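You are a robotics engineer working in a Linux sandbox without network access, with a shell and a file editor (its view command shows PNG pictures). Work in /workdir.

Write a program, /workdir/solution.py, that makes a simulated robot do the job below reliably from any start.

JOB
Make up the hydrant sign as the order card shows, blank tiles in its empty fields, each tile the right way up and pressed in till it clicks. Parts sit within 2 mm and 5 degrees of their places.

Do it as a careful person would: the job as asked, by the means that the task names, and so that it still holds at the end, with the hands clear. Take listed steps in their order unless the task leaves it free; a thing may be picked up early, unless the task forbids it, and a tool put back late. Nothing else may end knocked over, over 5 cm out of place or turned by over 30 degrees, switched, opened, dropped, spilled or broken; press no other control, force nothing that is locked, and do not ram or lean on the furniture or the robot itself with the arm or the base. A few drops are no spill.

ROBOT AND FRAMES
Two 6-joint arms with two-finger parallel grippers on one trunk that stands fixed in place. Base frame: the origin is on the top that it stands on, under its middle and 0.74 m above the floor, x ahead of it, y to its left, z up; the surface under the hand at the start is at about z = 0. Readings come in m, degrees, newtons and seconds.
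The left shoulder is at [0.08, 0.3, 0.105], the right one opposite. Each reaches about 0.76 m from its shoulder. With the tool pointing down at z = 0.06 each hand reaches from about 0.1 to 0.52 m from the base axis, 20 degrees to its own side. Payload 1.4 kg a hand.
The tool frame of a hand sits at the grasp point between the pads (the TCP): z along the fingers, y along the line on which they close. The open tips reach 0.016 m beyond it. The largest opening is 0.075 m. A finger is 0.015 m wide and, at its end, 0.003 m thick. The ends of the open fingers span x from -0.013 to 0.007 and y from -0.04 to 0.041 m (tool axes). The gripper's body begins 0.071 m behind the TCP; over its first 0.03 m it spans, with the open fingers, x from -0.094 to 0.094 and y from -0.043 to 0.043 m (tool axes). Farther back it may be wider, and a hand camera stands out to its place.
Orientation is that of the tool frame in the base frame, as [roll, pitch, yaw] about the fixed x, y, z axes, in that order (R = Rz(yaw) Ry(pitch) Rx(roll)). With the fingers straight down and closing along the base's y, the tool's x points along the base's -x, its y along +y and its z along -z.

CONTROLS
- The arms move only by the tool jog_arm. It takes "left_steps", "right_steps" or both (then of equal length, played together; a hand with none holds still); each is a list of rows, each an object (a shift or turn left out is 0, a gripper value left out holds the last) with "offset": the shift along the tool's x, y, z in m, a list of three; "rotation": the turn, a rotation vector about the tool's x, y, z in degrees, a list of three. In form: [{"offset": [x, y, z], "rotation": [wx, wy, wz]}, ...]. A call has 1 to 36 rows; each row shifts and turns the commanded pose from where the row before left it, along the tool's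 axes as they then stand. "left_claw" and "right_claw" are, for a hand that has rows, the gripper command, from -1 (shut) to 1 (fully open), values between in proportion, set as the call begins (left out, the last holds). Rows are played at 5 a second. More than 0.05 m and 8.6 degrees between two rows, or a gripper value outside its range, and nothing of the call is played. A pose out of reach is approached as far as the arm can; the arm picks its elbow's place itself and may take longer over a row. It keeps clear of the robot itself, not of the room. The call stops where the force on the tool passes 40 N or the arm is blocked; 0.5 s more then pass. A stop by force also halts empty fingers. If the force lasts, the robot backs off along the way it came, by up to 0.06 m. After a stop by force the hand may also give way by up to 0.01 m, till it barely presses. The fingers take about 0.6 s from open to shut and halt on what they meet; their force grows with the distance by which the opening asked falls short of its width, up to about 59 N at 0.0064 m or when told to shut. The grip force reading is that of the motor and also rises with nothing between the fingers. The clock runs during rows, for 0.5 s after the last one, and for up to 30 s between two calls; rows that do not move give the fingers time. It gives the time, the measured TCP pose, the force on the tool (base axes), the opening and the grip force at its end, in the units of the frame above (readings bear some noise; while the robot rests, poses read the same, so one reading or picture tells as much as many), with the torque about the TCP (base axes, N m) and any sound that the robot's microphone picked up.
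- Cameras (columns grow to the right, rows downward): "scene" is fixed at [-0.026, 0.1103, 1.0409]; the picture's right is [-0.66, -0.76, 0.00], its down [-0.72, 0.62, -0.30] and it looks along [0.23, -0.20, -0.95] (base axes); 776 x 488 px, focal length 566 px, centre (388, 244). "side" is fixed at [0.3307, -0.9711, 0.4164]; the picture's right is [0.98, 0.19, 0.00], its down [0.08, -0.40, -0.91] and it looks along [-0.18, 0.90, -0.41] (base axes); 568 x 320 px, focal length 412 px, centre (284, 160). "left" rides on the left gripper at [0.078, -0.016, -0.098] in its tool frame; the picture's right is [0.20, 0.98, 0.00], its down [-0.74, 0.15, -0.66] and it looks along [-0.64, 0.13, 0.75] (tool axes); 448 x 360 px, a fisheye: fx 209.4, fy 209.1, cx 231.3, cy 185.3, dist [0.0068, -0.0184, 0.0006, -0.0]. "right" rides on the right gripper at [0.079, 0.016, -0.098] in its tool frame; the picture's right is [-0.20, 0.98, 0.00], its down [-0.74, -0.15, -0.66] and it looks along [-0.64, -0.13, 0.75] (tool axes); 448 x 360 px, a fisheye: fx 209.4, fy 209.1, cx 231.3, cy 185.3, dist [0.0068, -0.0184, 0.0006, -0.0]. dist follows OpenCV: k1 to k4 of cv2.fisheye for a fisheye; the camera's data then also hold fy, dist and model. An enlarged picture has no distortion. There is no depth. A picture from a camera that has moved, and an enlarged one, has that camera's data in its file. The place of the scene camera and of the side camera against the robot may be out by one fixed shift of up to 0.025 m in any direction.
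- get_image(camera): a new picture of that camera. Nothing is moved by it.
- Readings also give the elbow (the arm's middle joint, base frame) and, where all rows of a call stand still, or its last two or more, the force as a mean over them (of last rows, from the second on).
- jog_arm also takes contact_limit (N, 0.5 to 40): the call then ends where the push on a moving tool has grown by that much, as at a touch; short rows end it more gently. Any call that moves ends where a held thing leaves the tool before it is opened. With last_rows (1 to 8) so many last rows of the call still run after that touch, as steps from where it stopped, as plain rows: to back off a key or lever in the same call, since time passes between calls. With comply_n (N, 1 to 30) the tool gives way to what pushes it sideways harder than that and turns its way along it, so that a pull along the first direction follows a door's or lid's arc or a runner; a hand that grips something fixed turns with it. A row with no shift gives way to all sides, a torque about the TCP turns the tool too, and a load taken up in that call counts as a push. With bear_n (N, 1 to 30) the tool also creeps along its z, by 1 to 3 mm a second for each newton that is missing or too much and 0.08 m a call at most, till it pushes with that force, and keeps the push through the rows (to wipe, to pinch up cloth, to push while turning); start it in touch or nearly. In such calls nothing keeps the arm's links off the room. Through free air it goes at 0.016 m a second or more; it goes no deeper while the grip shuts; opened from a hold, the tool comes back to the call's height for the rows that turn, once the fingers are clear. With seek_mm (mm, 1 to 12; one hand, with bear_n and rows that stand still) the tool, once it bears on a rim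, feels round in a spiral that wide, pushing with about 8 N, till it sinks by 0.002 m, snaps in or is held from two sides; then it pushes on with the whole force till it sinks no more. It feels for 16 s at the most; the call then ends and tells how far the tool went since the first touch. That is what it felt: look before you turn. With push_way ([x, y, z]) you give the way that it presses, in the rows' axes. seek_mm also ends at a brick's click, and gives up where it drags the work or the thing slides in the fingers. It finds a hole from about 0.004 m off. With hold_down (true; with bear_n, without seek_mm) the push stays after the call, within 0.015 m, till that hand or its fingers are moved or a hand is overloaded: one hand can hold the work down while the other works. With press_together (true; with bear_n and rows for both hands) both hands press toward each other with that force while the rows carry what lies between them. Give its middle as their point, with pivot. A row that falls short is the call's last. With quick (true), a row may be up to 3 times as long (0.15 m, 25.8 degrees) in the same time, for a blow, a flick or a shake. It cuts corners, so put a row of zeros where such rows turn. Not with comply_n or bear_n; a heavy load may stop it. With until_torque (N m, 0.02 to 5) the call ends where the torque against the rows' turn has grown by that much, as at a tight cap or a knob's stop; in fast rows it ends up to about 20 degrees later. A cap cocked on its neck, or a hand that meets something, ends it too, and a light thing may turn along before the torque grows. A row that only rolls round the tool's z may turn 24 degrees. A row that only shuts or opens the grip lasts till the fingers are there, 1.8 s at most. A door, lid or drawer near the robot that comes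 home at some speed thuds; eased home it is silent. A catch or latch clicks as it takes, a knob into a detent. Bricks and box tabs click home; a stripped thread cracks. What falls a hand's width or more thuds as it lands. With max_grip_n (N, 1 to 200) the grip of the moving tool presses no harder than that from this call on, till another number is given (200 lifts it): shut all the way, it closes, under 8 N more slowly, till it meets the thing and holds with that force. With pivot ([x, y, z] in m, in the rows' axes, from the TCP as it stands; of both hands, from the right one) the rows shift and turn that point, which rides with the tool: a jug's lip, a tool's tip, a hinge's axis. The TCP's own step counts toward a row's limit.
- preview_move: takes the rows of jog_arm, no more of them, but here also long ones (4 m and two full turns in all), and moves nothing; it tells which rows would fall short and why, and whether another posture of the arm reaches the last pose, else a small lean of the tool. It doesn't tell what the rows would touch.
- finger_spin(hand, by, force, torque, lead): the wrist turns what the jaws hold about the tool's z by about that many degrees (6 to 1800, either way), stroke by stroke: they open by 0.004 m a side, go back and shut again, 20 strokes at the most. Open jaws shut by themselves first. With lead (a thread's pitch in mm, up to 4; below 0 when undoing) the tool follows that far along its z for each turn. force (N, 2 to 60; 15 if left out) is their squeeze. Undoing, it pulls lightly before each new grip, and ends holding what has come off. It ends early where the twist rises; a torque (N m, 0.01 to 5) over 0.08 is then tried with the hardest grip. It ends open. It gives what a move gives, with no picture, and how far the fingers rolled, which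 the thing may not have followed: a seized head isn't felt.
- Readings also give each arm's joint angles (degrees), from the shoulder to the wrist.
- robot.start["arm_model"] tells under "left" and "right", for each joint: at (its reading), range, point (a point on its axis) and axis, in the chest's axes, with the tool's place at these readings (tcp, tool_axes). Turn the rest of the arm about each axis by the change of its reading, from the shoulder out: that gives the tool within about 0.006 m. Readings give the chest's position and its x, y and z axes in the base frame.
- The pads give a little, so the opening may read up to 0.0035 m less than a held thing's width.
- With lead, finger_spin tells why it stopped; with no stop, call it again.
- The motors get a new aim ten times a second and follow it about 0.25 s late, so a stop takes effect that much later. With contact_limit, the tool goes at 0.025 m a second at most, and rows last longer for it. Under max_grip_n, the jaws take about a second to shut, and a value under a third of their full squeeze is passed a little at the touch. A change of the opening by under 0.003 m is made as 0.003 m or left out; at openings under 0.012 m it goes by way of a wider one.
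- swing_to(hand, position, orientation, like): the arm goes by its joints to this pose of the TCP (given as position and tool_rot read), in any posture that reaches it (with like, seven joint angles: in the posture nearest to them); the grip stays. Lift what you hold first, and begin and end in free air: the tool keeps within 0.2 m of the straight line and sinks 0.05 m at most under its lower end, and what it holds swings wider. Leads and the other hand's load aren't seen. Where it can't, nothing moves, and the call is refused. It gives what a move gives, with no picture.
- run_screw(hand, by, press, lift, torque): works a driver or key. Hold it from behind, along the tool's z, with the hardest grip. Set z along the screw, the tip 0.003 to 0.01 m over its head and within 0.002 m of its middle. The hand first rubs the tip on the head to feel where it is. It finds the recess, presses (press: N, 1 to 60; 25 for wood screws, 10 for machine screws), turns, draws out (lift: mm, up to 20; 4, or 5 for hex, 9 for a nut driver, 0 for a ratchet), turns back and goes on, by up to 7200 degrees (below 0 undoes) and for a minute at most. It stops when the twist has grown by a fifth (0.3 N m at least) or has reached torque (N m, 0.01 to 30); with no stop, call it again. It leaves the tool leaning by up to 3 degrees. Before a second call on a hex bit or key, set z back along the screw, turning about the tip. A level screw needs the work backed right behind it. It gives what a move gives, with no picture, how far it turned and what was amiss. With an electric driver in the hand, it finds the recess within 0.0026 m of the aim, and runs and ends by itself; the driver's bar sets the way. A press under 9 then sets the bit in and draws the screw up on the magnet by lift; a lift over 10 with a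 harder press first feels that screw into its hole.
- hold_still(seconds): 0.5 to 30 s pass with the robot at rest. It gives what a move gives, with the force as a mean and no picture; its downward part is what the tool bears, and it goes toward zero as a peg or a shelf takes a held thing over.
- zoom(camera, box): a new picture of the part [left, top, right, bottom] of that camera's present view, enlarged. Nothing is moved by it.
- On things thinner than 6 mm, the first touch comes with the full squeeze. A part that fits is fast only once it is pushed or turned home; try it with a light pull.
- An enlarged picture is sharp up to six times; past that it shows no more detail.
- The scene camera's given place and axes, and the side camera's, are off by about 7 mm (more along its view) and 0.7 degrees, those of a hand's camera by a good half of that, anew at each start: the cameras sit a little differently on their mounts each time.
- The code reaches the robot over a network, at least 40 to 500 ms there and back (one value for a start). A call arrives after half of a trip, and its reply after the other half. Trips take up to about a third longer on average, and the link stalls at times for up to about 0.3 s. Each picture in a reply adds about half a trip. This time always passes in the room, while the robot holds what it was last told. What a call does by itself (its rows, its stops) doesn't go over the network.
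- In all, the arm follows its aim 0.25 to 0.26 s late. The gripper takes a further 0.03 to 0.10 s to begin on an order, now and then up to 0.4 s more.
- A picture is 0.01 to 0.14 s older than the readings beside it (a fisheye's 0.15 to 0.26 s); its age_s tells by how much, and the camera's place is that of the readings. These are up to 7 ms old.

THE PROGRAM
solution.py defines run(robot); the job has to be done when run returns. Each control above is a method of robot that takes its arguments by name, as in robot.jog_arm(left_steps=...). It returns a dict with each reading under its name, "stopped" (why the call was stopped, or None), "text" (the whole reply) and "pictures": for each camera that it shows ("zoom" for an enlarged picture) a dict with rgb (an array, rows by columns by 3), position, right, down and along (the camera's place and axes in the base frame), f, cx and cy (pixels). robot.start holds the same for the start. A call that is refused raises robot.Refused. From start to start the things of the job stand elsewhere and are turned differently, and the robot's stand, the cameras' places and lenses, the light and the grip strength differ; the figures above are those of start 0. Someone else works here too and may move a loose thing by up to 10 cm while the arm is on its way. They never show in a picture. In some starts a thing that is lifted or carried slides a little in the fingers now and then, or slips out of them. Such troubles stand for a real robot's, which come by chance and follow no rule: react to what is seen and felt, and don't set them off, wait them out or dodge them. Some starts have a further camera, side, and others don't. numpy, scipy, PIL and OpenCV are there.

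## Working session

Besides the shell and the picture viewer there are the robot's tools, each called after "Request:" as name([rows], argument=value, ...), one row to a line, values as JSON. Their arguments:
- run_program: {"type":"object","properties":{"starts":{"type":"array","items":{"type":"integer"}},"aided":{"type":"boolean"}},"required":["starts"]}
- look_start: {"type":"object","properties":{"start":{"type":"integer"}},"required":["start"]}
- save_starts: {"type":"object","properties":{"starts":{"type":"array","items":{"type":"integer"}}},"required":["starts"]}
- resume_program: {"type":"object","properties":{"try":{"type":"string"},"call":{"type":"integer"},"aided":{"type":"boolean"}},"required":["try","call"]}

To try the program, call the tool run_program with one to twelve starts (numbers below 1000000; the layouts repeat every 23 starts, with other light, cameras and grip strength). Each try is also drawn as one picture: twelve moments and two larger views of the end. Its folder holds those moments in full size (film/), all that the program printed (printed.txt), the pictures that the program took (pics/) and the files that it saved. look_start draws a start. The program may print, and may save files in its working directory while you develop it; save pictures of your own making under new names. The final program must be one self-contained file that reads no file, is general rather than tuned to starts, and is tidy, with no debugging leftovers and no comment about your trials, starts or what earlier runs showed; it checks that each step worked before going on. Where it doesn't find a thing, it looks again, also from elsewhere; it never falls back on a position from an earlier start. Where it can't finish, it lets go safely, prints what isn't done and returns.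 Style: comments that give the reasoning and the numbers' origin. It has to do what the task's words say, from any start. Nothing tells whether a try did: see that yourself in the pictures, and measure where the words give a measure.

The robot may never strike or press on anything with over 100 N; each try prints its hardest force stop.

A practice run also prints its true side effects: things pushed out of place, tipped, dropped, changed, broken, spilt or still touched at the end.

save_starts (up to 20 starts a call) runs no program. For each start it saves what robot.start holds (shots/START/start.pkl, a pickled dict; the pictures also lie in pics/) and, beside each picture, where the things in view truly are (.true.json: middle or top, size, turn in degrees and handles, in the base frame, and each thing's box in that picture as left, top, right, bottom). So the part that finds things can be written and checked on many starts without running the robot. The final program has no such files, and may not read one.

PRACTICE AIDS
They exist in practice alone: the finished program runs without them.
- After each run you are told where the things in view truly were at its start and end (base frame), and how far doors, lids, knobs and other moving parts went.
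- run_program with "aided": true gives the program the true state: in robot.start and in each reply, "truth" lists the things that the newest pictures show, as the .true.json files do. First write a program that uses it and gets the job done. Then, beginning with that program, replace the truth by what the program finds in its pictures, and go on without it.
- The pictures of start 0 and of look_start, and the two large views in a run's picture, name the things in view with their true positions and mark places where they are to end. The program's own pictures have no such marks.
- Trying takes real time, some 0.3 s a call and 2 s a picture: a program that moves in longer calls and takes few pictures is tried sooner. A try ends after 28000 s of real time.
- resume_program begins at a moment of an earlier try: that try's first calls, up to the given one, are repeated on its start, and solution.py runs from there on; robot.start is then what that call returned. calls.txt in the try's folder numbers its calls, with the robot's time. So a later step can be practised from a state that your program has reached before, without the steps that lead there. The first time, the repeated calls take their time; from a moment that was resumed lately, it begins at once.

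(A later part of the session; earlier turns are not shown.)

```bash
cd /workdir && cat src/30_arm.py src/40_job.py dev/hooks.py dev/build.py dev/x1.py
```

```text
# ---------------------------------------------------------------------------
# The arms
# ---------------------------------------------------------------------------
class Trouble(Exception):
    """A step did not work out."""


def finger_points(opening, side):
    """The outer shape of a finger as (x, thickness, height over its tip), from pictures of its side."""
    shape = np.array([(7, 3, 0), (0, 3, 0), (-8, 3, 0), (7, 0, 0), (-8, 0, 0), (-17, 6, 10), (7, 11, 25),
                      (-28, 10, 22), (-52, 20, 40), (-94, 28, 50), (7, 30, 60), (-45, 30, 60), (-94, 30, 90)], float)
    return np.c_[shape[:, 0], side * (opening / 2 + shape[:, 1]), TIPS - shape[:, 2]]


def find_tip_corners(picture, brightest, mount):
    """The pixels of the open fingers' front corners; `brightest` shows them dark on a light ground."""
    view, corners, half = inverse(mount), [], 32
    for corner in TIP_CORNERS:
        here, beside, beyond = picture.pixels(view, corner + np.array([(0, 0, 0), (0, 1, 0), (0, 0, 1)]))
        out = (beside - here)[::-1] * (-1, 1) / norm(beside - here)
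        out *= np.sign(out @ (beyond - here))
        patch = cv2.getRectSubPix(brightest, (2 * half + 1,) * 2, tuple(here))
        patch = cv2.resize(patch, None, fx=5, fy=5, interpolation=cv2.INTER_CUBIC)
        dark = patch < np.mean(np.percentile(patch, (3, 70)))
        _, labels, stats, _ = cv2.connectedComponentsWithStats(dark.astype(np.uint8))
        finger = np.argwhere(labels == 1 + stats[1:, cv2.CC_STAT_AREA].argmax())[:, ::-1]
        finger = (finger - 2) / 5 - half
        reach = finger @ out
        end = finger[reach > reach.max() - 1.5].mean(0)
        corners.append(here + end + out * (reach.max() - end @ out))
    return np.array(corners)


class Arm:
    """One arm. Poses are those of the true tool in the sign's frame, angles are the motors' readings."""

    TURNING = [0, 1, 3, 4, 5, 6]  # the third of the seven joints in the readings is fixed
    WIDE_BOX = [130, 30, 330, 200]  # of the hand's camera: the fingertips and all below the camera

    def __init__(self, robot, name):
        self.robot, self.name, self.reply = robot, name, robot.start
        model = robot.start["arm_model"][name]
        chest = pose(np.array(robot.start["chest axes"]).T, 1000 * np.array(robot.start["chest position"]))
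        self.at, self.limits = (np.array(model[key])[self.TURNING] for key in ("at", "range"))
        self.points = carry(chest, 1000 * np.array(model["point"])[self.TURNING])
        axes = np.array(model["axis"])[self.TURNING] @ chest[:3, :3].T
        self.axes = axes / np.linalg.norm(axes, axis=1, keepdims=True)
        self.home = chest @ pose(Rotation.from_matrix(np.array(model["tool_axes"]).T).as_matrix(),
                                 1000 * np.array(model["tcp"]))
        self.lens = Picture(robot.start["pictures"][name])
        self.given_mount = self.mount = inverse(self.read_pose()) @ self.lens.camera
        self.offsets = np.zeros(6)  # true angles less readings
        self.sign = np.eye(4)  # the sign in the base frame, as this arm finds it
        self.sightings, self.tips = [], None
        self.aim = self.angles()

    # -- kinematics --
    def chain(self, angles):
        """The tool in the base frame, and each joint's axis and a point on it."""
        T, axes, points = np.eye(4), [], []
        for axis, point, change in zip(self.axes, self.points, angles - self.at):
            axes.append(T[:3, :3] @ axis)
            points.append(carry(T, point))
            turn = turn_by(axis * change)
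            T = T @ pose(turn, point - turn @ point)
        return T @ self.home, np.array(axes), np.array(points)

    def converge(self, goal, angles):
        """The angles near the given ones that put the model's tool on a pose in the base frame."""
        lever = 200.0  # weighs turns against shifts
        for _ in range(25):
            T, axes, points = self.chain(angles)
            miss = np.r_[goal[:3, 3] - T[:3, 3], lever * np.radians(turn_of(goal @ inverse(T)))]
            if norm(miss) < 0.01:
                return angles
            rates = np.c_[np.cross(axes, T[:3, 3] - points), lever * axes]
            step = np.degrees(np.linalg.solve(rates @ rates.T + 10 * np.eye(6), rates @ miss))
            angles = angles + step * min(1, 25 / np.abs(step).max())
        return None

    def solve(self, tool, margin=2.0):
        """The readings for a tool pose, or None if a joint would be within `margin` of its end."""
        goal = self.sign @ tool
        wrist = carry(goal, (-44, 0, 0)) - self.points[0]  # the roll axis runs 44 mm beside the fingers
        angles = np.array([self.axes[0, 2] * np.degrees(np.arctan2(wrist[1], wrist[0])), 10, 100, 70, 90, 0])
        T, axes, _ = self.chain(angles)
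        angles[5] = turn_of(goal @ inverse(T)) @ axes[5]
        angles = self.converge(goal, angles)
        if angles is None:
            return None
        angles = (angles - self.offsets + 180) % 360 - 180
        inside = (angles >= self.limits[:, 0] + margin) & (angles <= self.limits[:, 1] - margin)
        return angles if inside.all() and angles[2] > 20 else None  # a stretched elbow cannot steer

    def tool(self, angles=None):
        return inverse(self.sign) @ self.chain((self.angles() if angles is None else angles) + self.offsets)[0]

    def leaning(self, angles, force, point):
        """How far beyond `angles` the soft joints must aim to push with a force (N) at a point."""
        _, axes, points = self.chain(angles + self.offsets)
        torques = np.cross(axes, carry(self.sign, point) - points) @ (self.sign[:3, :3] @ force) / 1000
        return np.degrees(torques / STIFFNESS)

    # -- readings --
    def read_pose(self):
        turn = Rotation.from_euler("xyz", self.reply[self.name + "_tool_rot"], degrees=True).as_matrix()
        return pose(turn, 1000 * np.array(self.reply[self.name + "_position"]))

    def angles(self, read=None):
        """The joint readings, refined by the pose's reading, which has more digits."""
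        coarse = np.array(self.reply[self.name + "_joint angles"])[self.TURNING]
        fine = self.converge(self.read_pose() if read is None else read, coarse)
        return coarse if fine is None else fine

    def opening(self):
        return 1000 * self.reply[self.name + "_width"]

    def force(self):
        reading = self.reply.get(self.name + "_mean force", self.reply[self.name + "_wrist_force"])
        return np.array(reading) @ self.sign[:3, :3]

    # -- moves --
    def swing(self, angles):
        """A move by the joints. Unlike rows it names its end outright, so it also clears their drift."""
        T = self.chain(angles)[0]
        try:
            self.reply = self.robot.swing_to(
                hand=self.name, position=(T[:3, 3] / 1000).tolist(), like=np.insert(angles, 2, 0).tolist(),
                orientation=Rotation.from_matrix(T[:3, :3]).as_euler("xyz", degrees=True).tolist())
        except self.robot.Refused as refusal:
            raise Trouble(f"the {self.name} arm cannot swing there: {refusal}") from refusal
        self.aim = np.array(angles, float)

    def rows(self, path):
        """The rows along a list of angles, split where a step is longer than a row may be."""
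        rows, before = [], self.aim
        for angles in path:
            step = untwist(inverse(self.chain(before)[0]) @ self.chain(angles)[0])
            count = int(max(norm(step[:3]) / 40, norm(step[3:]) / 8)) + 1
            poses = [self.chain(part)[0] for part in np.linspace(before, angles, count + 1)]
            for start, end in zip(poses, poses[1:]):
                step = untwist(inverse(start) @ end)
                rows.append({"offset": (step[:3] / 1000).tolist(), "rotation": step[3:].tolist()})
            before = angles
        return rows

    def play(self, path, opening=None, **options):
        """Aim at each of the angles in turn, a fifth of a second each. Returns what was heard."""
        rows, heard = self.rows(path), ""
        if opening is not None:
            options[self.name + "_claw"] = float(np.clip(2 * opening / OPENING - 1, -1, 1))
        for first in range(0, len(rows), 36):
            self.reply = self.robot.jog_arm(**{self.name + "_steps": rows[first:first + 36]}, **options)
            heard += self.reply["text"]
            if self.reply["stopped"]:
                self.aim = self.angles()
                return heard
        self.aim = np.array(path[-1], float)
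        return heard

    def wait(self, rows, opening=None, **options):
        return self.play([self.aim] * rows, opening, **options)

    def straight(self, start, end, step):
        """The angles along a straight line between two tool poses, `step` mm apart."""
        count = int(norm(end[:3, 3] - start[:3, 3]) / step) + 1
        turn, path = turn_of(end @ inverse(start)), []
        for share in np.arange(1, count + 1) / count:
            place = start[:3, 3] + share * (end[:3, 3] - start[:3, 3])
            path.append(self.solve(pose(turn_by(share * turn) @ start[:3, :3], place), margin=0))
        if any(angles is None for angles in path):
            raise Trouble(f"a straight move leaves the reach of the {self.name} arm")
        return path

    # -- the hand's camera --
    def look(self, box):
        """An enlarged picture, the readings it was taken at, and the view of the sign that these predict."""
        picture = Picture(self.robot.zoom(camera=self.name, box=box)["pictures"]["zoom"])
        angles = self.angles(picture.camera @ inverse(self.given_mount))
        return picture, angles, inverse(self.tool(angles) @ self.mount)

    def fingers(self):
        """The fingers as bodies that hide things in the camera's picture."""
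        return [(inverse(self.mount), np.r_[points, points * (1, 0, 1) + (0, side * self.opening() / 2, 0)])
                for side in (-1, 1) for points in (finger_points(self.opening(), side)[part] for part in (slice(0, 8), slice(6, 13)))]

    def calibrate(self):
        """Fit the joints' offsets, the camera's mount and the sign's place to all that was seen of them."""
        def unpack(values):
            return np.r_[0, values[:5]], self.given_mount @ twist(values[5:11]), level(*values[11:])

        def misses(values):
            offsets, mount, sign = unpack(values)
            # The usual sizes of the errors, from the robot's description, keep unseen ones near zero.
            terms = [values[:11] / (1, 1, 4, 1.5, 1, 4, 4, 4, 0.4, 0.4, 0.4), [(values[13] - SIGN_HEIGHT) / 5]]
            for angles, view in self.sightings:
                by_joints, by_sight = self.chain(angles + offsets)[0], sign @ inverse(mount @ view)
                terms.append(untwist(inverse(by_sight) @ by_joints) / (0.6, 0.6, 0.6, 0.15, 0.15, 0.15))
            if self.tips is not None:
                picture, pixels = self.tips
                terms.append((picture.pixels(inverse(mount), TIP_CORNERS) - pixels).ravel() / 0.15)
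            return np.concatenate(terms)

        start = np.r_[self.offsets[1:], untwist(inverse(self.given_mount) @ self.mount), self.sign[:3, 3], yaw_of(self.sign)]
        fit = least_squares(misses, start, diff_step=1e-4, x_scale=1.0, jac=lambda values: np.array(
            [misses(values + 0.01 * unit) - misses(values) for unit in np.eye(len(values))]).T / 0.01, max_nfev=12)
        self.offsets, self.mount, self.sign = unpack(fit.x)
        dbg(self.name, 'cal', fit.x, 'rms', np.sqrt(np.mean(fit.fun ** 2)))  #DBG


# ---------------------------------------------------------------------------
# The job
# ---------------------------------------------------------------------------
FOLDED = np.array([0.0, 0.0, 100.0, 80.0, 90.0, 0.0])  # hand down, 0.25 m from the shoulder and 0.15 m up
PARKED = np.array([-120.0, 10.0, 95.0, 75.0, 90.0, 0.0])  # outward and back, clear of the scene camera's sight


def pointing_down(x, y, tips, yaw):
    """The tool with its fingertips at a height and its camera toward a yaw."""
    return level(x, y, tips + TIPS, yaw) @ POINT_DOWN


def rectangle_distance(points, size):
    """How far points lie outside a rectangle round the origin; negative inside."""
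    beyond = np.abs(points[..., :2]) - np.array(size) / 2
    return np.linalg.norm(np.maximum(beyond, 0), axis=-1) + np.minimum(beyond.max(-1), 0)


class Job:
    def __init__(self, robot):
        self.robot = robot
        self.arms = [Arm(robot, name) for name in ("left", "right")]
        self.working = None  # the arm that is out of its parking place
        self.scene = self.scene_view = self.card = self.order = None
        self.loose = []  # the tiles on the table
        self.filled = set()  # the fields that hold their tile

    # -- keeping clear --
    def clearance(self, arm, angles, opening, tiles=()):
        """The least distance in mm of the hand from the card, the sign, the mast and the given tiles."""
        tool = arm.tool(angles)
        body = [(x, y, z) for x in (-94, 0) for y in (-52, 0, 52) for z in (-75, -115)]
        camera = [(x, y, z) for x in (70, 98) for y in (-30, 30) for z in (-85, -120)]
        points = carry(tool, np.r_[finger_points(opening, -1), finger_points(opening, 1), body, camera])
        wrist = carry(inverse(arm.sign), arm.chain(angles + arm.offsets)[2][3:])
        radii = np.r_[np.zeros(len(points)), 50, 50, 40]
        points = np.r_[points, wrist]
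        gaps = [np.maximum(rectangle_distance(points, HOLDER), points[:, 2] - PROUD),
                np.linalg.norm(carry(arm.sign, points)[:, :2], axis=1) - 35]
        gaps += [np.maximum(rectangle_distance(carry(inverse(tile.place), points), tile.size),
                            points[:, 2] - tile.place[2, 3]) for tile in tiles]
        if self.card is not None:  # the card with its stand fills all that lies behind its board
            left, right, bottom, top = CARD_BOARD
            x, y, z = carry(inverse(self.card), points).T
            gaps.append(np.max([z, left - x, x - right, y - top], axis=0) - 6)
        return float((np.min(gaps, axis=0) - radii).min())

    def sweep(self, arm, start, end):
        """From one posture to another by the joints, but with the fingertips' height changing evenly."""
        heights = [arm.tool(angles)[2, 3] for angles in (start, end)]
        count = int(np.max(np.abs(end - start) / (5, 5, 6, 6, 6, 7))) + 1
        path = []
        for share in np.arange(1, count + 1) / count:
            angles = start + share * (end - start)
            tool = arm.tool(angles)
            levelled = arm.solve(shift(z=np.interp(share, (0, 1), heights) - tool[2, 3]) @ tool, margin=0)
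            path.append(angles if levelled is None else levelled)
        return path

    def travel(self, arm, goal, opening=None):
        """Go to a posture over everything on the table, drawing the hand in where the card is in the way."""
        def drawn_in(angles, by):
            tool = arm.tool(angles)
            inward = (carry(inverse(arm.sign), arm.points[0]) - tool[:3, 3]) * (1, 1, 0)
            return arm.solve(pose(place=inward * np.clip(by, 0, max(norm(inward) - 200, 0)) / norm(inward)) @ tool, 0)

        self.call_up(arm)
        width = max(arm.opening(), opening or 0)
        needed = min(12, self.clearance(arm, arm.aim, width) - 1, self.clearance(arm, goal, width) - 1)
        for by in (0, 40, 80, 130, 200):
            stops = [arm.aim] + [drawn_in(end, by) for end in (arm.aim, goal) if by] + [goal]
            if any(stop is None for stop in stops):
                continue
            path = [angles for start, end in zip(stops, stops[1:]) for angles in self.sweep(arm, start, end)]
            if all(self.clearance(arm, angles, width) >= needed for angles in path):
                arm.play(path, opening)
                if arm.reply["stopped"] or np.abs(arm.angles() - goal).max() > 4:
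                    dbg('SHORT', arm.angles(), goal, arm.reply['text'][-300:])  #DBG
                    arm.swing(arm.angles())
                    raise Trouble(f"the {arm.name} arm fell short on its way")
                arm.swing(goal)
                return
        raise Trouble(f"no clear way for the {arm.name} arm")

    def call_up(self, arm):
        """Only one arm is over the table at a time, so the two never meet."""
        if self.working is not arm:
            self.park()
            arm.play(self.sweep(arm, arm.aim, FOLDED))
            self.working = arm

    def park(self):
        arm = self.working
        if arm is not None:
            self.travel(arm, np.r_[np.clip(arm.aim[0], -60, 20), FOLDED[1:]])
            arm.swing(np.r_[-70, FOLDED[1:]])
            arm.swing(PARKED)
            self.working = None

    # -- the sign, the card and the tiles from afar --
    def scene_zoom(self, box):
        return Picture(self.robot.zoom(camera="scene", box=box)["pictures"]["zoom"])

    def find_sign(self):
        """Find the sign in the scene camera; from here on its middle is the origin of all places."""
        self.scene = Picture(self.robot.get_image(camera="scene")["pictures"]["scene"])
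        views = [view for view in framed_fields(self.scene) if tilt_of(self.scene.camera @ view) < 15]
        if not views:
            raise Trouble("the sign is not to be seen")
        picture = self.scene_zoom(self.scene.box_round(views[0], box_corners(SIGN)))
        self.scene_view, agreement = fit_edges(picture, views[0], sign_edges(), (5, 3, 2), np.full(6, 100.0))
        if agreement < 0.6:
            raise Trouble("the sign does not have the expected fields")
        sign = self.scene.camera @ self.scene_view
        dbg('sign', agreement, untwist(sign))  #DBG
        for arm in self.arms:
            # The camera's place is out by some centimetres, but the sign's height is known.
            arm.sign = level(*sign[:2, 3], SIGN_HEIGHT, yaw_of(sign))

    def read_card(self, picture, world, enlarge):
        """Take the order from a picture that shows the card's whole frame. Returns whether it does."""
        for view in framed_fields(picture):
            if tilt_of(inverse(world) @ view) < 25:
                continue
            close = enlarge(view)
            view, agreement = fit_edges(close, view, lambda eye: PRINT_EDGES, (5, 3, 2), np.full(6, 100.0))
            dbg('card', agreement); overlay('card', close, (view, PRINT_EDGES))  #DBG
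            if agreement > 0.9:
                self.order = [read_ink(close, view @ shift(x, y), size) for x, y, size in FIELDS]
                # The card's drawing is larger than the sign, so it is farther off than it seems.
                self.card = inverse(world) @ pose(view[:3, :3], CARD_SCALE * view[:3, 3])
                dbg('card at', untwist(self.card))  #DBG
                return True
        return False

    def find_card(self):
        """Read the card with the scene camera or, where that does not see all of it, with a hand's."""
        frame = box_corners(SIGN)[:4]
        if self.read_card(self.scene, self.scene_view, lambda view: self.scene_zoom(self.scene.box_round(view, frame))):
            return
        for aside in (0, -100, 100):
            for arm in sorted(self.arms, key=lambda arm: abs(carry(inverse(arm.sign), arm.points[0])[0])):
                # From above the sign's near edge, with the fingers pointing at where a card behind it stands.
                eye = np.array([np.clip(carry(inverse(arm.sign), arm.points[0])[0], -80, 80), -70, 230])
                way = np.array([aside, 240, 150]) - eye
                angles = arm.solve(level(*eye, np.degrees(np.arctan2(way[1], way[0])) + 180) @ POINT_DOWN
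                                   @ pose(turn_by((0, -np.degrees(np.arccos(-way[2] / norm(way))), 0))))
                if angles is None:
                    continue
                self.call_up(arm)
                arm.swing(angles)
                arm.wait(1)
                picture, _, world = arm.look([90, 10, 370, 190])
                overlay('cardwide', picture)  #DBG
                found = self.read_card(picture, world, lambda view: arm.look(arm.lens.box_round(view, frame))[0])
                arm.swing(FOLDED)
                if found:
                    return
        raise Trouble("the order card is not to be seen whole")

    def survey(self):
        """Find the loose tiles with the scene camera, in overlapping enlarged pictures."""
        self.park()
        tiles, base = [], inverse(self.arms[0].sign)
        size = np.array([self.scene.width, self.scene.height])
        for corner in [(x, y) for x in (0, 0.3, 0.6) for y in (0, 0.3, 0.6)]:
            box = np.r_[size * corner, size * np.add(corner, 0.4)].astype(int)
            ground = self.scene.on_plane(self.scene_view @ shift(z=TABLE), box[[0, 1, 2, 1, 2, 3, 0, 3]].reshape(4, 2))
            reach = carry(base, [(0, -750, 0), (620, 750, 0)])  # what either hand can get to
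            low = np.maximum(ground[:, :2].min(0), reach[:, :2].min(0))
            high = np.minimum(ground[:, :2].max(0), reach[:, :2].max(0))
            if (high - low).min() < 60:
                continue
            picture = self.scene_zoom(box.tolist())
            found = find_tiles(picture, self.scene_view, (low + high) / 2, 2 * ((high - low) // 2),
                               np.array([10, 10, 0.1, 0.1, 0.1, 10]), picture.cover(self.standing(self.scene_view)))
            overlay('survey', picture, *[(self.scene_view @ t.place, tile_edges(t.size)) for t in found])  #DBG
            tiles += found
        self.loose = []
        for tile in sorted(tiles, key=lambda tile: -tile.agreement):
            if all(norm(tile.place[:2, 3] - other.place[:2, 3]) > 12 for other in self.loose):
                self.loose.append(tile)

    def standing(self, world):
        """The sign and the card as bodies in a picture: their white is no tile."""
        bodies = [(world, box_corners(SIGN, PROUD, 0))]
        if self.card is not None:
            left, right, bottom, top = CARD_BOARD
            bodies.append((world @ self.card, np.array([(x, y, 0) for x in (left, right) for y in (bottom, top)])))
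        return bodies

    def mismatch(self, tile, field):
        """How far a tile, as it lies, is from what the card asks for in a field."""
        return ink_distance(self.order[field], tile.ink) if tile.size == FIELDS[field][2] else 9.0

    # -- getting to know an arm --
    def acquaint(self, arm):
        """Look at the empty sign from several postures: that tells where hand and camera truly are."""
        side = np.sign(carry(inverse(arm.sign), arm.points[0])[0])
        brightest, outward = None, 90 - 90 * side  # a camera at this yaw is on the arm's own side
        for x, y, tips, turn in ((30, -10, 55, 45), (30, -10, 45, 90), (60, 40, 30, 0), (-10, 40, 30, 0), (-60, -50, 30, 0),
                                 (60, -50, 30, 0), (20, -20, 35, -35), (30, 0, 30, 130), (80, 0, 30, 45), (50, -30, 30, 20)):
            angles = arm.solve(pointing_down(side * x, y, tips, outward - side * turn))
            if angles is None or self.clearance(arm, angles, OPENING) < 12 or len(arm.sightings) >= 7:
                continue
            self.travel(arm, angles, OPENING)
            arm.wait(1)
            picture, angles, view = arm.look(arm.WIDE_BOX)
            if arm.sightings:
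                view, agreement = fit_edges(picture, view, sign_edges(), (12, 6, 3, 2), np.full(6, 100.0),
                                            picture.cover(arm.fingers(), 10))
            if not arm.sightings or agreement < 0.7:  # most of the error is in the wrist's pitch
                view, agreement = search_sign(picture, [
                    inverse(arm.tool(angles + (0, 0, 0, pitch, 0, 0)) @ arm.mount) @ level(0, 0, z, yaw)
                    for pitch in (-6, -3, 0, 3, 6) for z in (-8, 0, 8) for yaw in (-3, 0, 3)])
            dbg(arm.name, 'sight', agreement, angles); overlay('cal', picture, (view, sign_edges()))  #DBG
            if agreement > 0.7:
                arm.sightings.append((angles, view))
                arm.calibrate()
            red = picture.rgb[..., 0].astype(np.float32)  # in red, all of the sign is lighter than the fingers
            brightest = red if brightest is None else np.maximum(brightest, red)
        if len(arm.sightings) >= 3:
            arm.tips = picture, find_tip_corners(picture, brightest, arm.mount)
            arm.calibrate()
            keep('tips_' + arm.name, (picture.__dict__, brightest, arm.tips[1], arm.mount, arm.given_mount))  #DBG

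    def prepare(self):
        for arm in self.arms:
            arm.swing(FOLDED)
            arm.swing(np.r_[-70, FOLDED[1:]])
            arm.swing(PARKED)
        self.find_sign()
        self.find_card()
        self.survey()
        for arm in self.arms:
            self.acquaint(arm)

import pickle, json, time as _time, traceback, builtins
np.set_printoptions(suppress=True,precision=2,linewidth=220)
_out=None; _rob=None
def dbg(*a):
    a=[round(float(x),2) if isinstance(x,(float,np.floating)) else x for x in a]
    if _out: builtins.print(f'[{_rob.n} {_rob.t:.0f}s]',*a,file=_out,flush=True)
    else: builtins.print(*a)
def keep(name,obj):
    if _out: pickle.dump(obj,open(f'{name}.pkl','wb'))
def overlay(name,picture,*things):
    im=picture.rgb[...,::-1].copy(); im=cv2.resize(im,None,fx=1,fy=1)
    for (view,edges),col in zip(things,[(0,255,0),(255,0,255),(0,255,255),(255,255,0)]*9):
        e=edges(inverse(view)[:3,3]) if callable(edges) else edges
        for u in picture.pixels(view,e[:,:3]): cv2.circle(im,tuple(np.round(u*8).astype(int).clip(-9999,9999).tolist()),4,col,-1,shift=3)
    if _out: cv2.imwrite(f'o{_rob.n:04d}_{name}.jpg',im)
    return im
def loadpic(p):
    c=json.load(open(p+'.json')); c['rgb']=cv2.imread(p+'.png')[:,:,::-1].copy(); return Picture(c)
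class Spy:
    def __init__(s,robot): s.robot=robot; s.start=robot.start; s.Refused=robot.Refused; s.n=0; s.t=0; s.log=[]
    def __getattr__(s,name):
        def call(**kw):
            r=getattr(s.robot,name)(**kw); s.n+=1; s.t=r.get('time_s',s.t)
            s.log.append((s.n,name,{k:v for k,v in kw.items() if not k.endswith('steps')},{k:v for k,v in r.items() if k not in('pictures','text')}))
            extra={k:v for k,v in r.items() if not k.startswith(('left','right','chest')) and k not in('text','time_s','pictures','truth','taken') and v}
            if extra: dbg('   *',name,extra)
            return r
        return call
def harness(robot,main):
    global _out,_rob
    _out=open('out.txt','w'); _rob=Spy(robot); t=_time.time()
    try: main(_rob)
    except Exception: traceback.print_exc(file=_out); traceback.print_exc(limit=-2)
    dbg('real',_time.time()-t,'cpu',_time.process_time()); pickle.dump(_rob.log,open('log.pkl','wb'))
import sys,glob,re
# usage: build.py [final | tail.py]
src=''.join(open(f).read() for f in sorted(glob.glob('/workdir/src/*.py')))
mode=sys.argv[1] if len(sys.argv)>1 else 'lib'
open('/workdir/dev/sol.py','w').write(src+open('/workdir/dev/hooks.py').read())
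if mode=='final':
    open('/workdir/solution.py','w').write(''.join(l for l in src.splitlines(True) if '#DBG' not in l))
elif mode!='lib':
    open('/workdir/solution.py','w').write(src+open('/workdir/dev/hooks.py').read()+open(mode).read())
def main(robot):
    job=Job(robot); job.prepare()
    for t in job.loose:
        m=[min(job.mismatch(t,f),job.mismatch(t.turned(),f)) for f in range(17)]; f=int(np.argmin(m))
        dbg(t.size,round(t.agreement,2),t.place[:3,3],round(yaw_of(t.place)),'f',f,round(job.mismatch(t,f),3),round(job.mismatch(t.turned(),f),3),np.sort(m)[:4])
    job.park()
    for a in job.arms: a.robot=None; a.reply={k:v for k,v in a.reply.items() if k!='pictures'}
    job.robot=None
    keep('job',{k:v for k,v in job.__dict__.items() if k in('order','card','scene_view')}|{'loose':[t.__dict__ for t in job.loose]})
def run(robot): harness(robot,main)
```

```bash
cd /workdir && ls runs/009_start3 runs/009_start3/pics | head -80; cat runs/009_start3/out.txt | cut -c1-220; cat runs/009_start3/calls.txt | head -30 | cut -c1-200
```

```text
runs/009_start3:
calls.txt
film
film.png
job.pkl
log.pkl
o0012_cardwide.jpg
o0013_card.jpg
o0019_survey.jpg
o0020_survey.jpg
o0021_survey.jpg
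o0022_survey.jpg
o0023_survey.jpg
o0024_survey.jpg
o0025_survey.jpg
o0026_survey.jpg
o0027_survey.jpg
o0032_cal.jpg
o0036_cal.jpg
o0040_cal.jpg
o0044_cal.jpg
o0048_cal.jpg
o0052_cal.jpg
o0056_cal.jpg
o0065_cal.jpg
o0069_cal.jpg
o0073_cal.jpg
o0077_cal.jpg
o0081_cal.jpg
o0085_cal.jpg
o0089_cal.jpg
out.txt
pics
printed.txt
solution.py
tips_left.pkl
tips_right.pkl

runs/009_start3/pics:
000_left.json
000_left.png
000_right.json
000_right.png
000_scene.json
000_scene.png
000_side.json
000_side.png
008_scene.json
008_scene.png
009_zoom.json
009_zoom.png
014_zoom.json
014_zoom.png
015_zoom.json
015_zoom.png
023_zoom.json
023_zoom.png
024_zoom.json
024_zoom.png
025_zoom.json
025_zoom.png
026_zoom.json
026_zoom.png
027_zoom.json
027_zoom.png
028_zoom.json
028_zoom.png
029_zoom.json
029_zoom.png
031_zoom.json
031_zoom.png
032_zoom.json
032_zoom.png
038_zoom.json
038_zoom.png
043_zoom.json
043_zoom.png
049_zoom.json
049_zoom.png
053_zoom.json
[8 9s] sign 1.0 [316.15 -28.84  32.96  -0.71   0.28 -90.13]
[13 19s] card 1.0
[13 19s] card at [-114.68  248.55  145.46   61.86    7.1     1.49]
[32 46s] left sight 0.89 [50.   36.09 64.41 78.73 89.75  4.54]
[32 46s] left cal [ -0.11   0.02   3.92   1.3    0.03   0.03   0.5   -0.63  -0.01   0.08   0.06 304.9  -20.76  16.74 -91.01] rms 0.32
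[36 51s] left sight 1.0 [46.32 30.87 76.83 69.1  89.03 44.63]
[36 51s] left cal [ -0.13   0.08   4.3    1.23  -0.09   1.89  -3.85  -3.67  -0.39   0.12   0.08 301.01 -15.14  17.35 -91.  ] rms 0.55
[40 57s] left sight 1.0 [ 46.77  31.64  77.46  66.37  88.73 -43.5 ]
[40 57s] left cal [  0.14   0.51   3.78   1.4   -0.33   1.22  -3.39  -6.09  -0.41  -0.1   -0.03 300.13 -15.93  15.77 -91.36] rms 0.63
[44 62s] left sight 1.0 [ 53.05  46.17  52.68  76.29  88.63 -37.98]
[44 62s] left cal [  0.74  -0.08   3.81   1.44   0.43   0.77  -2.61  -7.    -0.37  -0.06  -0.16 301.86 -18.34  15.46 -90.48] rms 0.69
[48 66s] left sight 1.0 [ 65.78  46.29  54.35  75.63  88.44 -25.37]
[48 66s] left cal [  1.09  -0.05   3.48   1.46   0.86   0.86  -2.4   -7.86  -0.34  -0.03  -0.22 302.38 -19.17  14.   -89.97] rms 0.91
[52 71s] left sight 1.0 [ 57.95  20.08  94.88  61.19  88.5  -32.69]
[52 71s] left cal [  0.8   -0.2    3.89   1.45   0.61   0.51  -2.87  -6.63  -0.31  -0.05  -0.18 302.   -18.74  15.57 -90.25] rms 0.94
[56 76s] left sight 1.0 [ 59.7   25.16  85.54  64.4   88.5  -65.66]
[56 76s] left cal [  0.71  -0.05   3.82   1.46   0.66   0.29  -2.86  -6.68  -0.3   -0.05  -0.18 301.63 -18.66  15.58 -90.22] rms 0.91
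[56 76s] left cal [  0.46  -0.01   4.08   1.48   0.61   0.17  -1.8   -5.94  -0.34   0.07  -0.35 301.69 -18.7   17.37 -90.08] rms 1.0
[65 97s] right sight 0.84 [44.32 25.85 80.41 73.5  89.89  0.05]
[65 97s] right cal [  0.11   0.17   4.81  -1.38  -0.04   0.     0.28  -0.39   0.06   0.07   0.05 292.3  -13.35  17.25 -89.34] rms 0.37
[69 102s] right sight 1.0 [44.08 23.03 87.75 64.87 91.15 42.96]
[69 102s] right cal [  0.05   0.26   4.78  -1.69   0.02  -2.33  -0.83  -1.3    0.04  -0.16  -0.07 292.15 -16.07  17.6  -89.64] rms 0.54
[73 108s] right sight 1.0 [ 44.38  25.09  87.15  62.66  91.46 -45.5 ]
[73 108s] right cal [  0.37   0.79   4.05  -1.41  -0.12  -0.7    1.55  -3.75   0.12   0.08   0.06 292.9  -14.19  16.4  -89.39] rms 0.71
[77 112s] right sight 1.0 [ 51.2   37.7   66.5   70.27  91.32 -39.44]
[77 112s] right cal [  0.13   0.72   4.38  -1.37  -0.07  -0.47   1.33  -3.7    0.15   0.1    0.08 292.14 -14.6   17.97 -89.42] rms 0.68
[81 117s] right sight 1.0 [ 64.97  37.34  69.03  69.23  91.22 -25.48]
[81 117s] right cal [  0.08   0.79   4.35  -1.33  -0.08  -0.45   1.24  -3.7    0.18   0.09   0.08 291.91 -14.85  17.94 -89.41] rms 0.7
[85 122s] right sight 1.0 [ 56.01  13.42 103.02  58.78  91.31 -34.48]
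[85 122s] right cal [  0.15   0.34   4.72  -1.34  -0.43  -0.19   1.33  -3.11   0.2    0.11   0.01 292.46 -14.31  19.11 -89.03] rms 0.77
[89 126s] right sight 1.0 [ 57.98  18.68  94.58  61.45  91.28 -66.88]
[89 126s] right cal [  0.11   0.47   4.61  -1.34  -0.4   -0.     1.45  -3.13   0.22   0.11   0.01 292.3  -14.22  18.83 -89.04] rms 0.75
[89 126s] right cal [ -0.08   0.51   4.78  -1.34  -0.23  -0.56  -1.08   0.84   0.21   0.07   0.06 292.45 -14.53  15.26 -89.26] rms 0.82
[89 126s] (25.0, 38.0) 1.0 [-247.99   87.57   -9.  ] 18 f 9 0.0 0.0 [0. 0. 0. 0.]
[89 126s] (25.0, 38.0) 1.0 [-228.11 -148.36   -9.  ] 36 f 9 0.0 0.0 [0. 0. 0. 0.]
[89 126s] (25.0, 38.0) 1.0 [-172.67 -127.04   -9.  ] 159 f 3 0.01 0.01 [0.01 0.18 0.19 0.26]
[89 126s] (25.0, 38.0) 1.0 [-287.58 -144.2    -9.  ] 1 f 1 0.01 0.1 [0.01 0.01 0.24 0.24]
[89 126s] (25.0, 38.0) 1.0 [183.38 131.9   -9.  ] 53 f 2 0.01 0.2 [0.01 0.18 0.2  0.31]
[89 126s] (25.0, 38.0) 1.0 [239.14 -79.45  -9.  ] 153 f 0 0.04 0.02 [0.02 0.26 0.35 0.38]
[89 126s] (12.0, 38.0) 1.0 [ 165.8  -167.42   -9.  ] 104 f 11 0.0 0.0 [0.   0.87 0.89 9.  ]
[89 126s] (25.0, 38.0) 1.0 [356.76  78.2   -9.  ] 141 f 1 0.0 0.1 [0.   0.01 0.24 0.25]
[89 126s] (12.0, 38.0) 1.0 [ 404.68 -120.12   -9.  ] 124 f 7 0.03 0.92 [0.03 0.04 0.83 9.  ]
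[89 126s] (12.0, 38.0) 1.0 [192.58  26.56  -9.  ] -5 f 11 0.0 0.0 [0.   0.87 0.89 9.  ]
[89 126s] (12.0, 38.0) 0.94 [-329.44   32.28   -9.  ] 7 f 7 0.01 0.94 [0.01 0.01 0.89 9.  ]
[89 126s] (50.0, 24.0) 0.94 [287.61  98.88  -9.  ] 84 f 4 0.03 0.32 [0.03 9.   9.   9.  ]
[89 126s] (25.0, 38.0) 0.92 [-183.52  129.63   -9.  ] 142 f 9 0.0 0.0 [0. 0. 0. 0.]
[89 126s] (25.0, 38.0) 0.92 [-283.3     0.23   -9.  ] 165 f 14 0.16 0.01 [0.   0.24 0.24 0.36]
[89 126s] (25.0, 38.0) 0.89 [-193.32   53.46   -9.  ] 0 f 16 0.01 0.28 [0.01 0.19 0.21 0.22]
[89 126s] (25.0, 38.0) 0.85 [236.23   9.03  -9.  ] 2 f 8 0.02 0.44 [0.02 0.23 0.23 0.4 ]
[89 126s] (25.0, 38.0) 0.81 [-189.89  -26.75   -9.  ] 9 f 6 0.04 0.34 [0.04 0.25 0.36 0.36]
[93 137s] real 86.85 cpu 6.28
1 1.2 s swing_to
2 3.0 s swing_to
3 4.6 s swing_to
4 6.0 s swing_to
5 7.8 s swing_to
6 9.4 s swing_to
7 9.8 s get_image
8 10.3 s zoom
9 16.5 s jog_arm
10 18.4 s swing_to
11 19.4 s jog_arm
12 19.8 s zoom
13 20.3 s zoom
14 22.4 s swing_to
15 23.5 s jog_arm
16 24.5 s swing_to
17 26.3 s swing_to
18 28.0 s swing_to
19 28.3 s zoom
20 29.1 s zoom
21 30.0 s zoom
22 30.7 s zoom
23 31.5 s zoom
24 32.4 s zoom
25 33.1 s zoom
26 33.9 s zoom
27 34.8 s zoom
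28 41.1 s jog_arm
29 44.0 s jog_arm
30 45.0 s swing_to
```

View /workdir/start0/pics/000_scene.png

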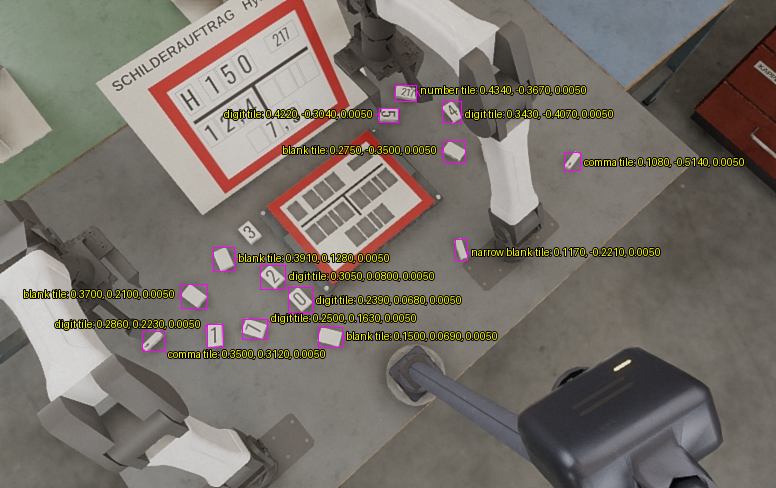

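```bash
cd /workdir && python3 dev/mont.py view/a.png 3 1 runs/009_start3/o0040_cal.jpg runs/009_start3/o0044_cal.jpg runs/009_start3/o0073_cal.jpg runs/009_start3/o0077_cal.jpg runs/009_start3/o0089_cal.jpg runs/009_start3/o0065_cal.jpg; python3 dev/mont.py view/b.png 3 0.7 runs/009_start3/o00{19,20,21,22,23,24,25,26,27}_survey.jpg; cat dev/mont.py
```

```text
import sys, cv2, numpy as np
def mont(ims, cols, out=None, scale=1.0, labels=None):
    ims=[cv2.imread(i) if isinstance(i,str) else i for i in ims]
    ims=[cv2.cvtColor(i,cv2.COLOR_GRAY2BGR) if i.ndim==2 else i for i in ims]
    if scale!=1: ims=[cv2.resize(i,None,fx=scale,fy=scale,interpolation=cv2.INTER_AREA if scale<1 else cv2.INTER_CUBIC) for i in ims]
    H=max(i.shape[0] for i in ims);W=max(i.shape[1] for i in ims)
    rows=-(-len(ims)//cols)
    o=np.zeros((rows*H,cols*W,3),np.uint8)
    for k,i in enumerate(ims):
        y,x=k//cols*H,k%cols*W
        o[y:y+i.shape[0],x:x+i.shape[1]]=i
        if labels: cv2.putText(o,str(labels[k]),(x+3,y+14),0,.45,(0,255,255),1)
    if out: cv2.imwrite(out,o)
    return o
if __name__=='__main__':
    fs=sys.argv[4:]
    mont(fs,int(sys.argv[2]),sys.argv[1],float(sys.argv[3]),[f.split('/')[-1][:-4] for f in fs])
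```

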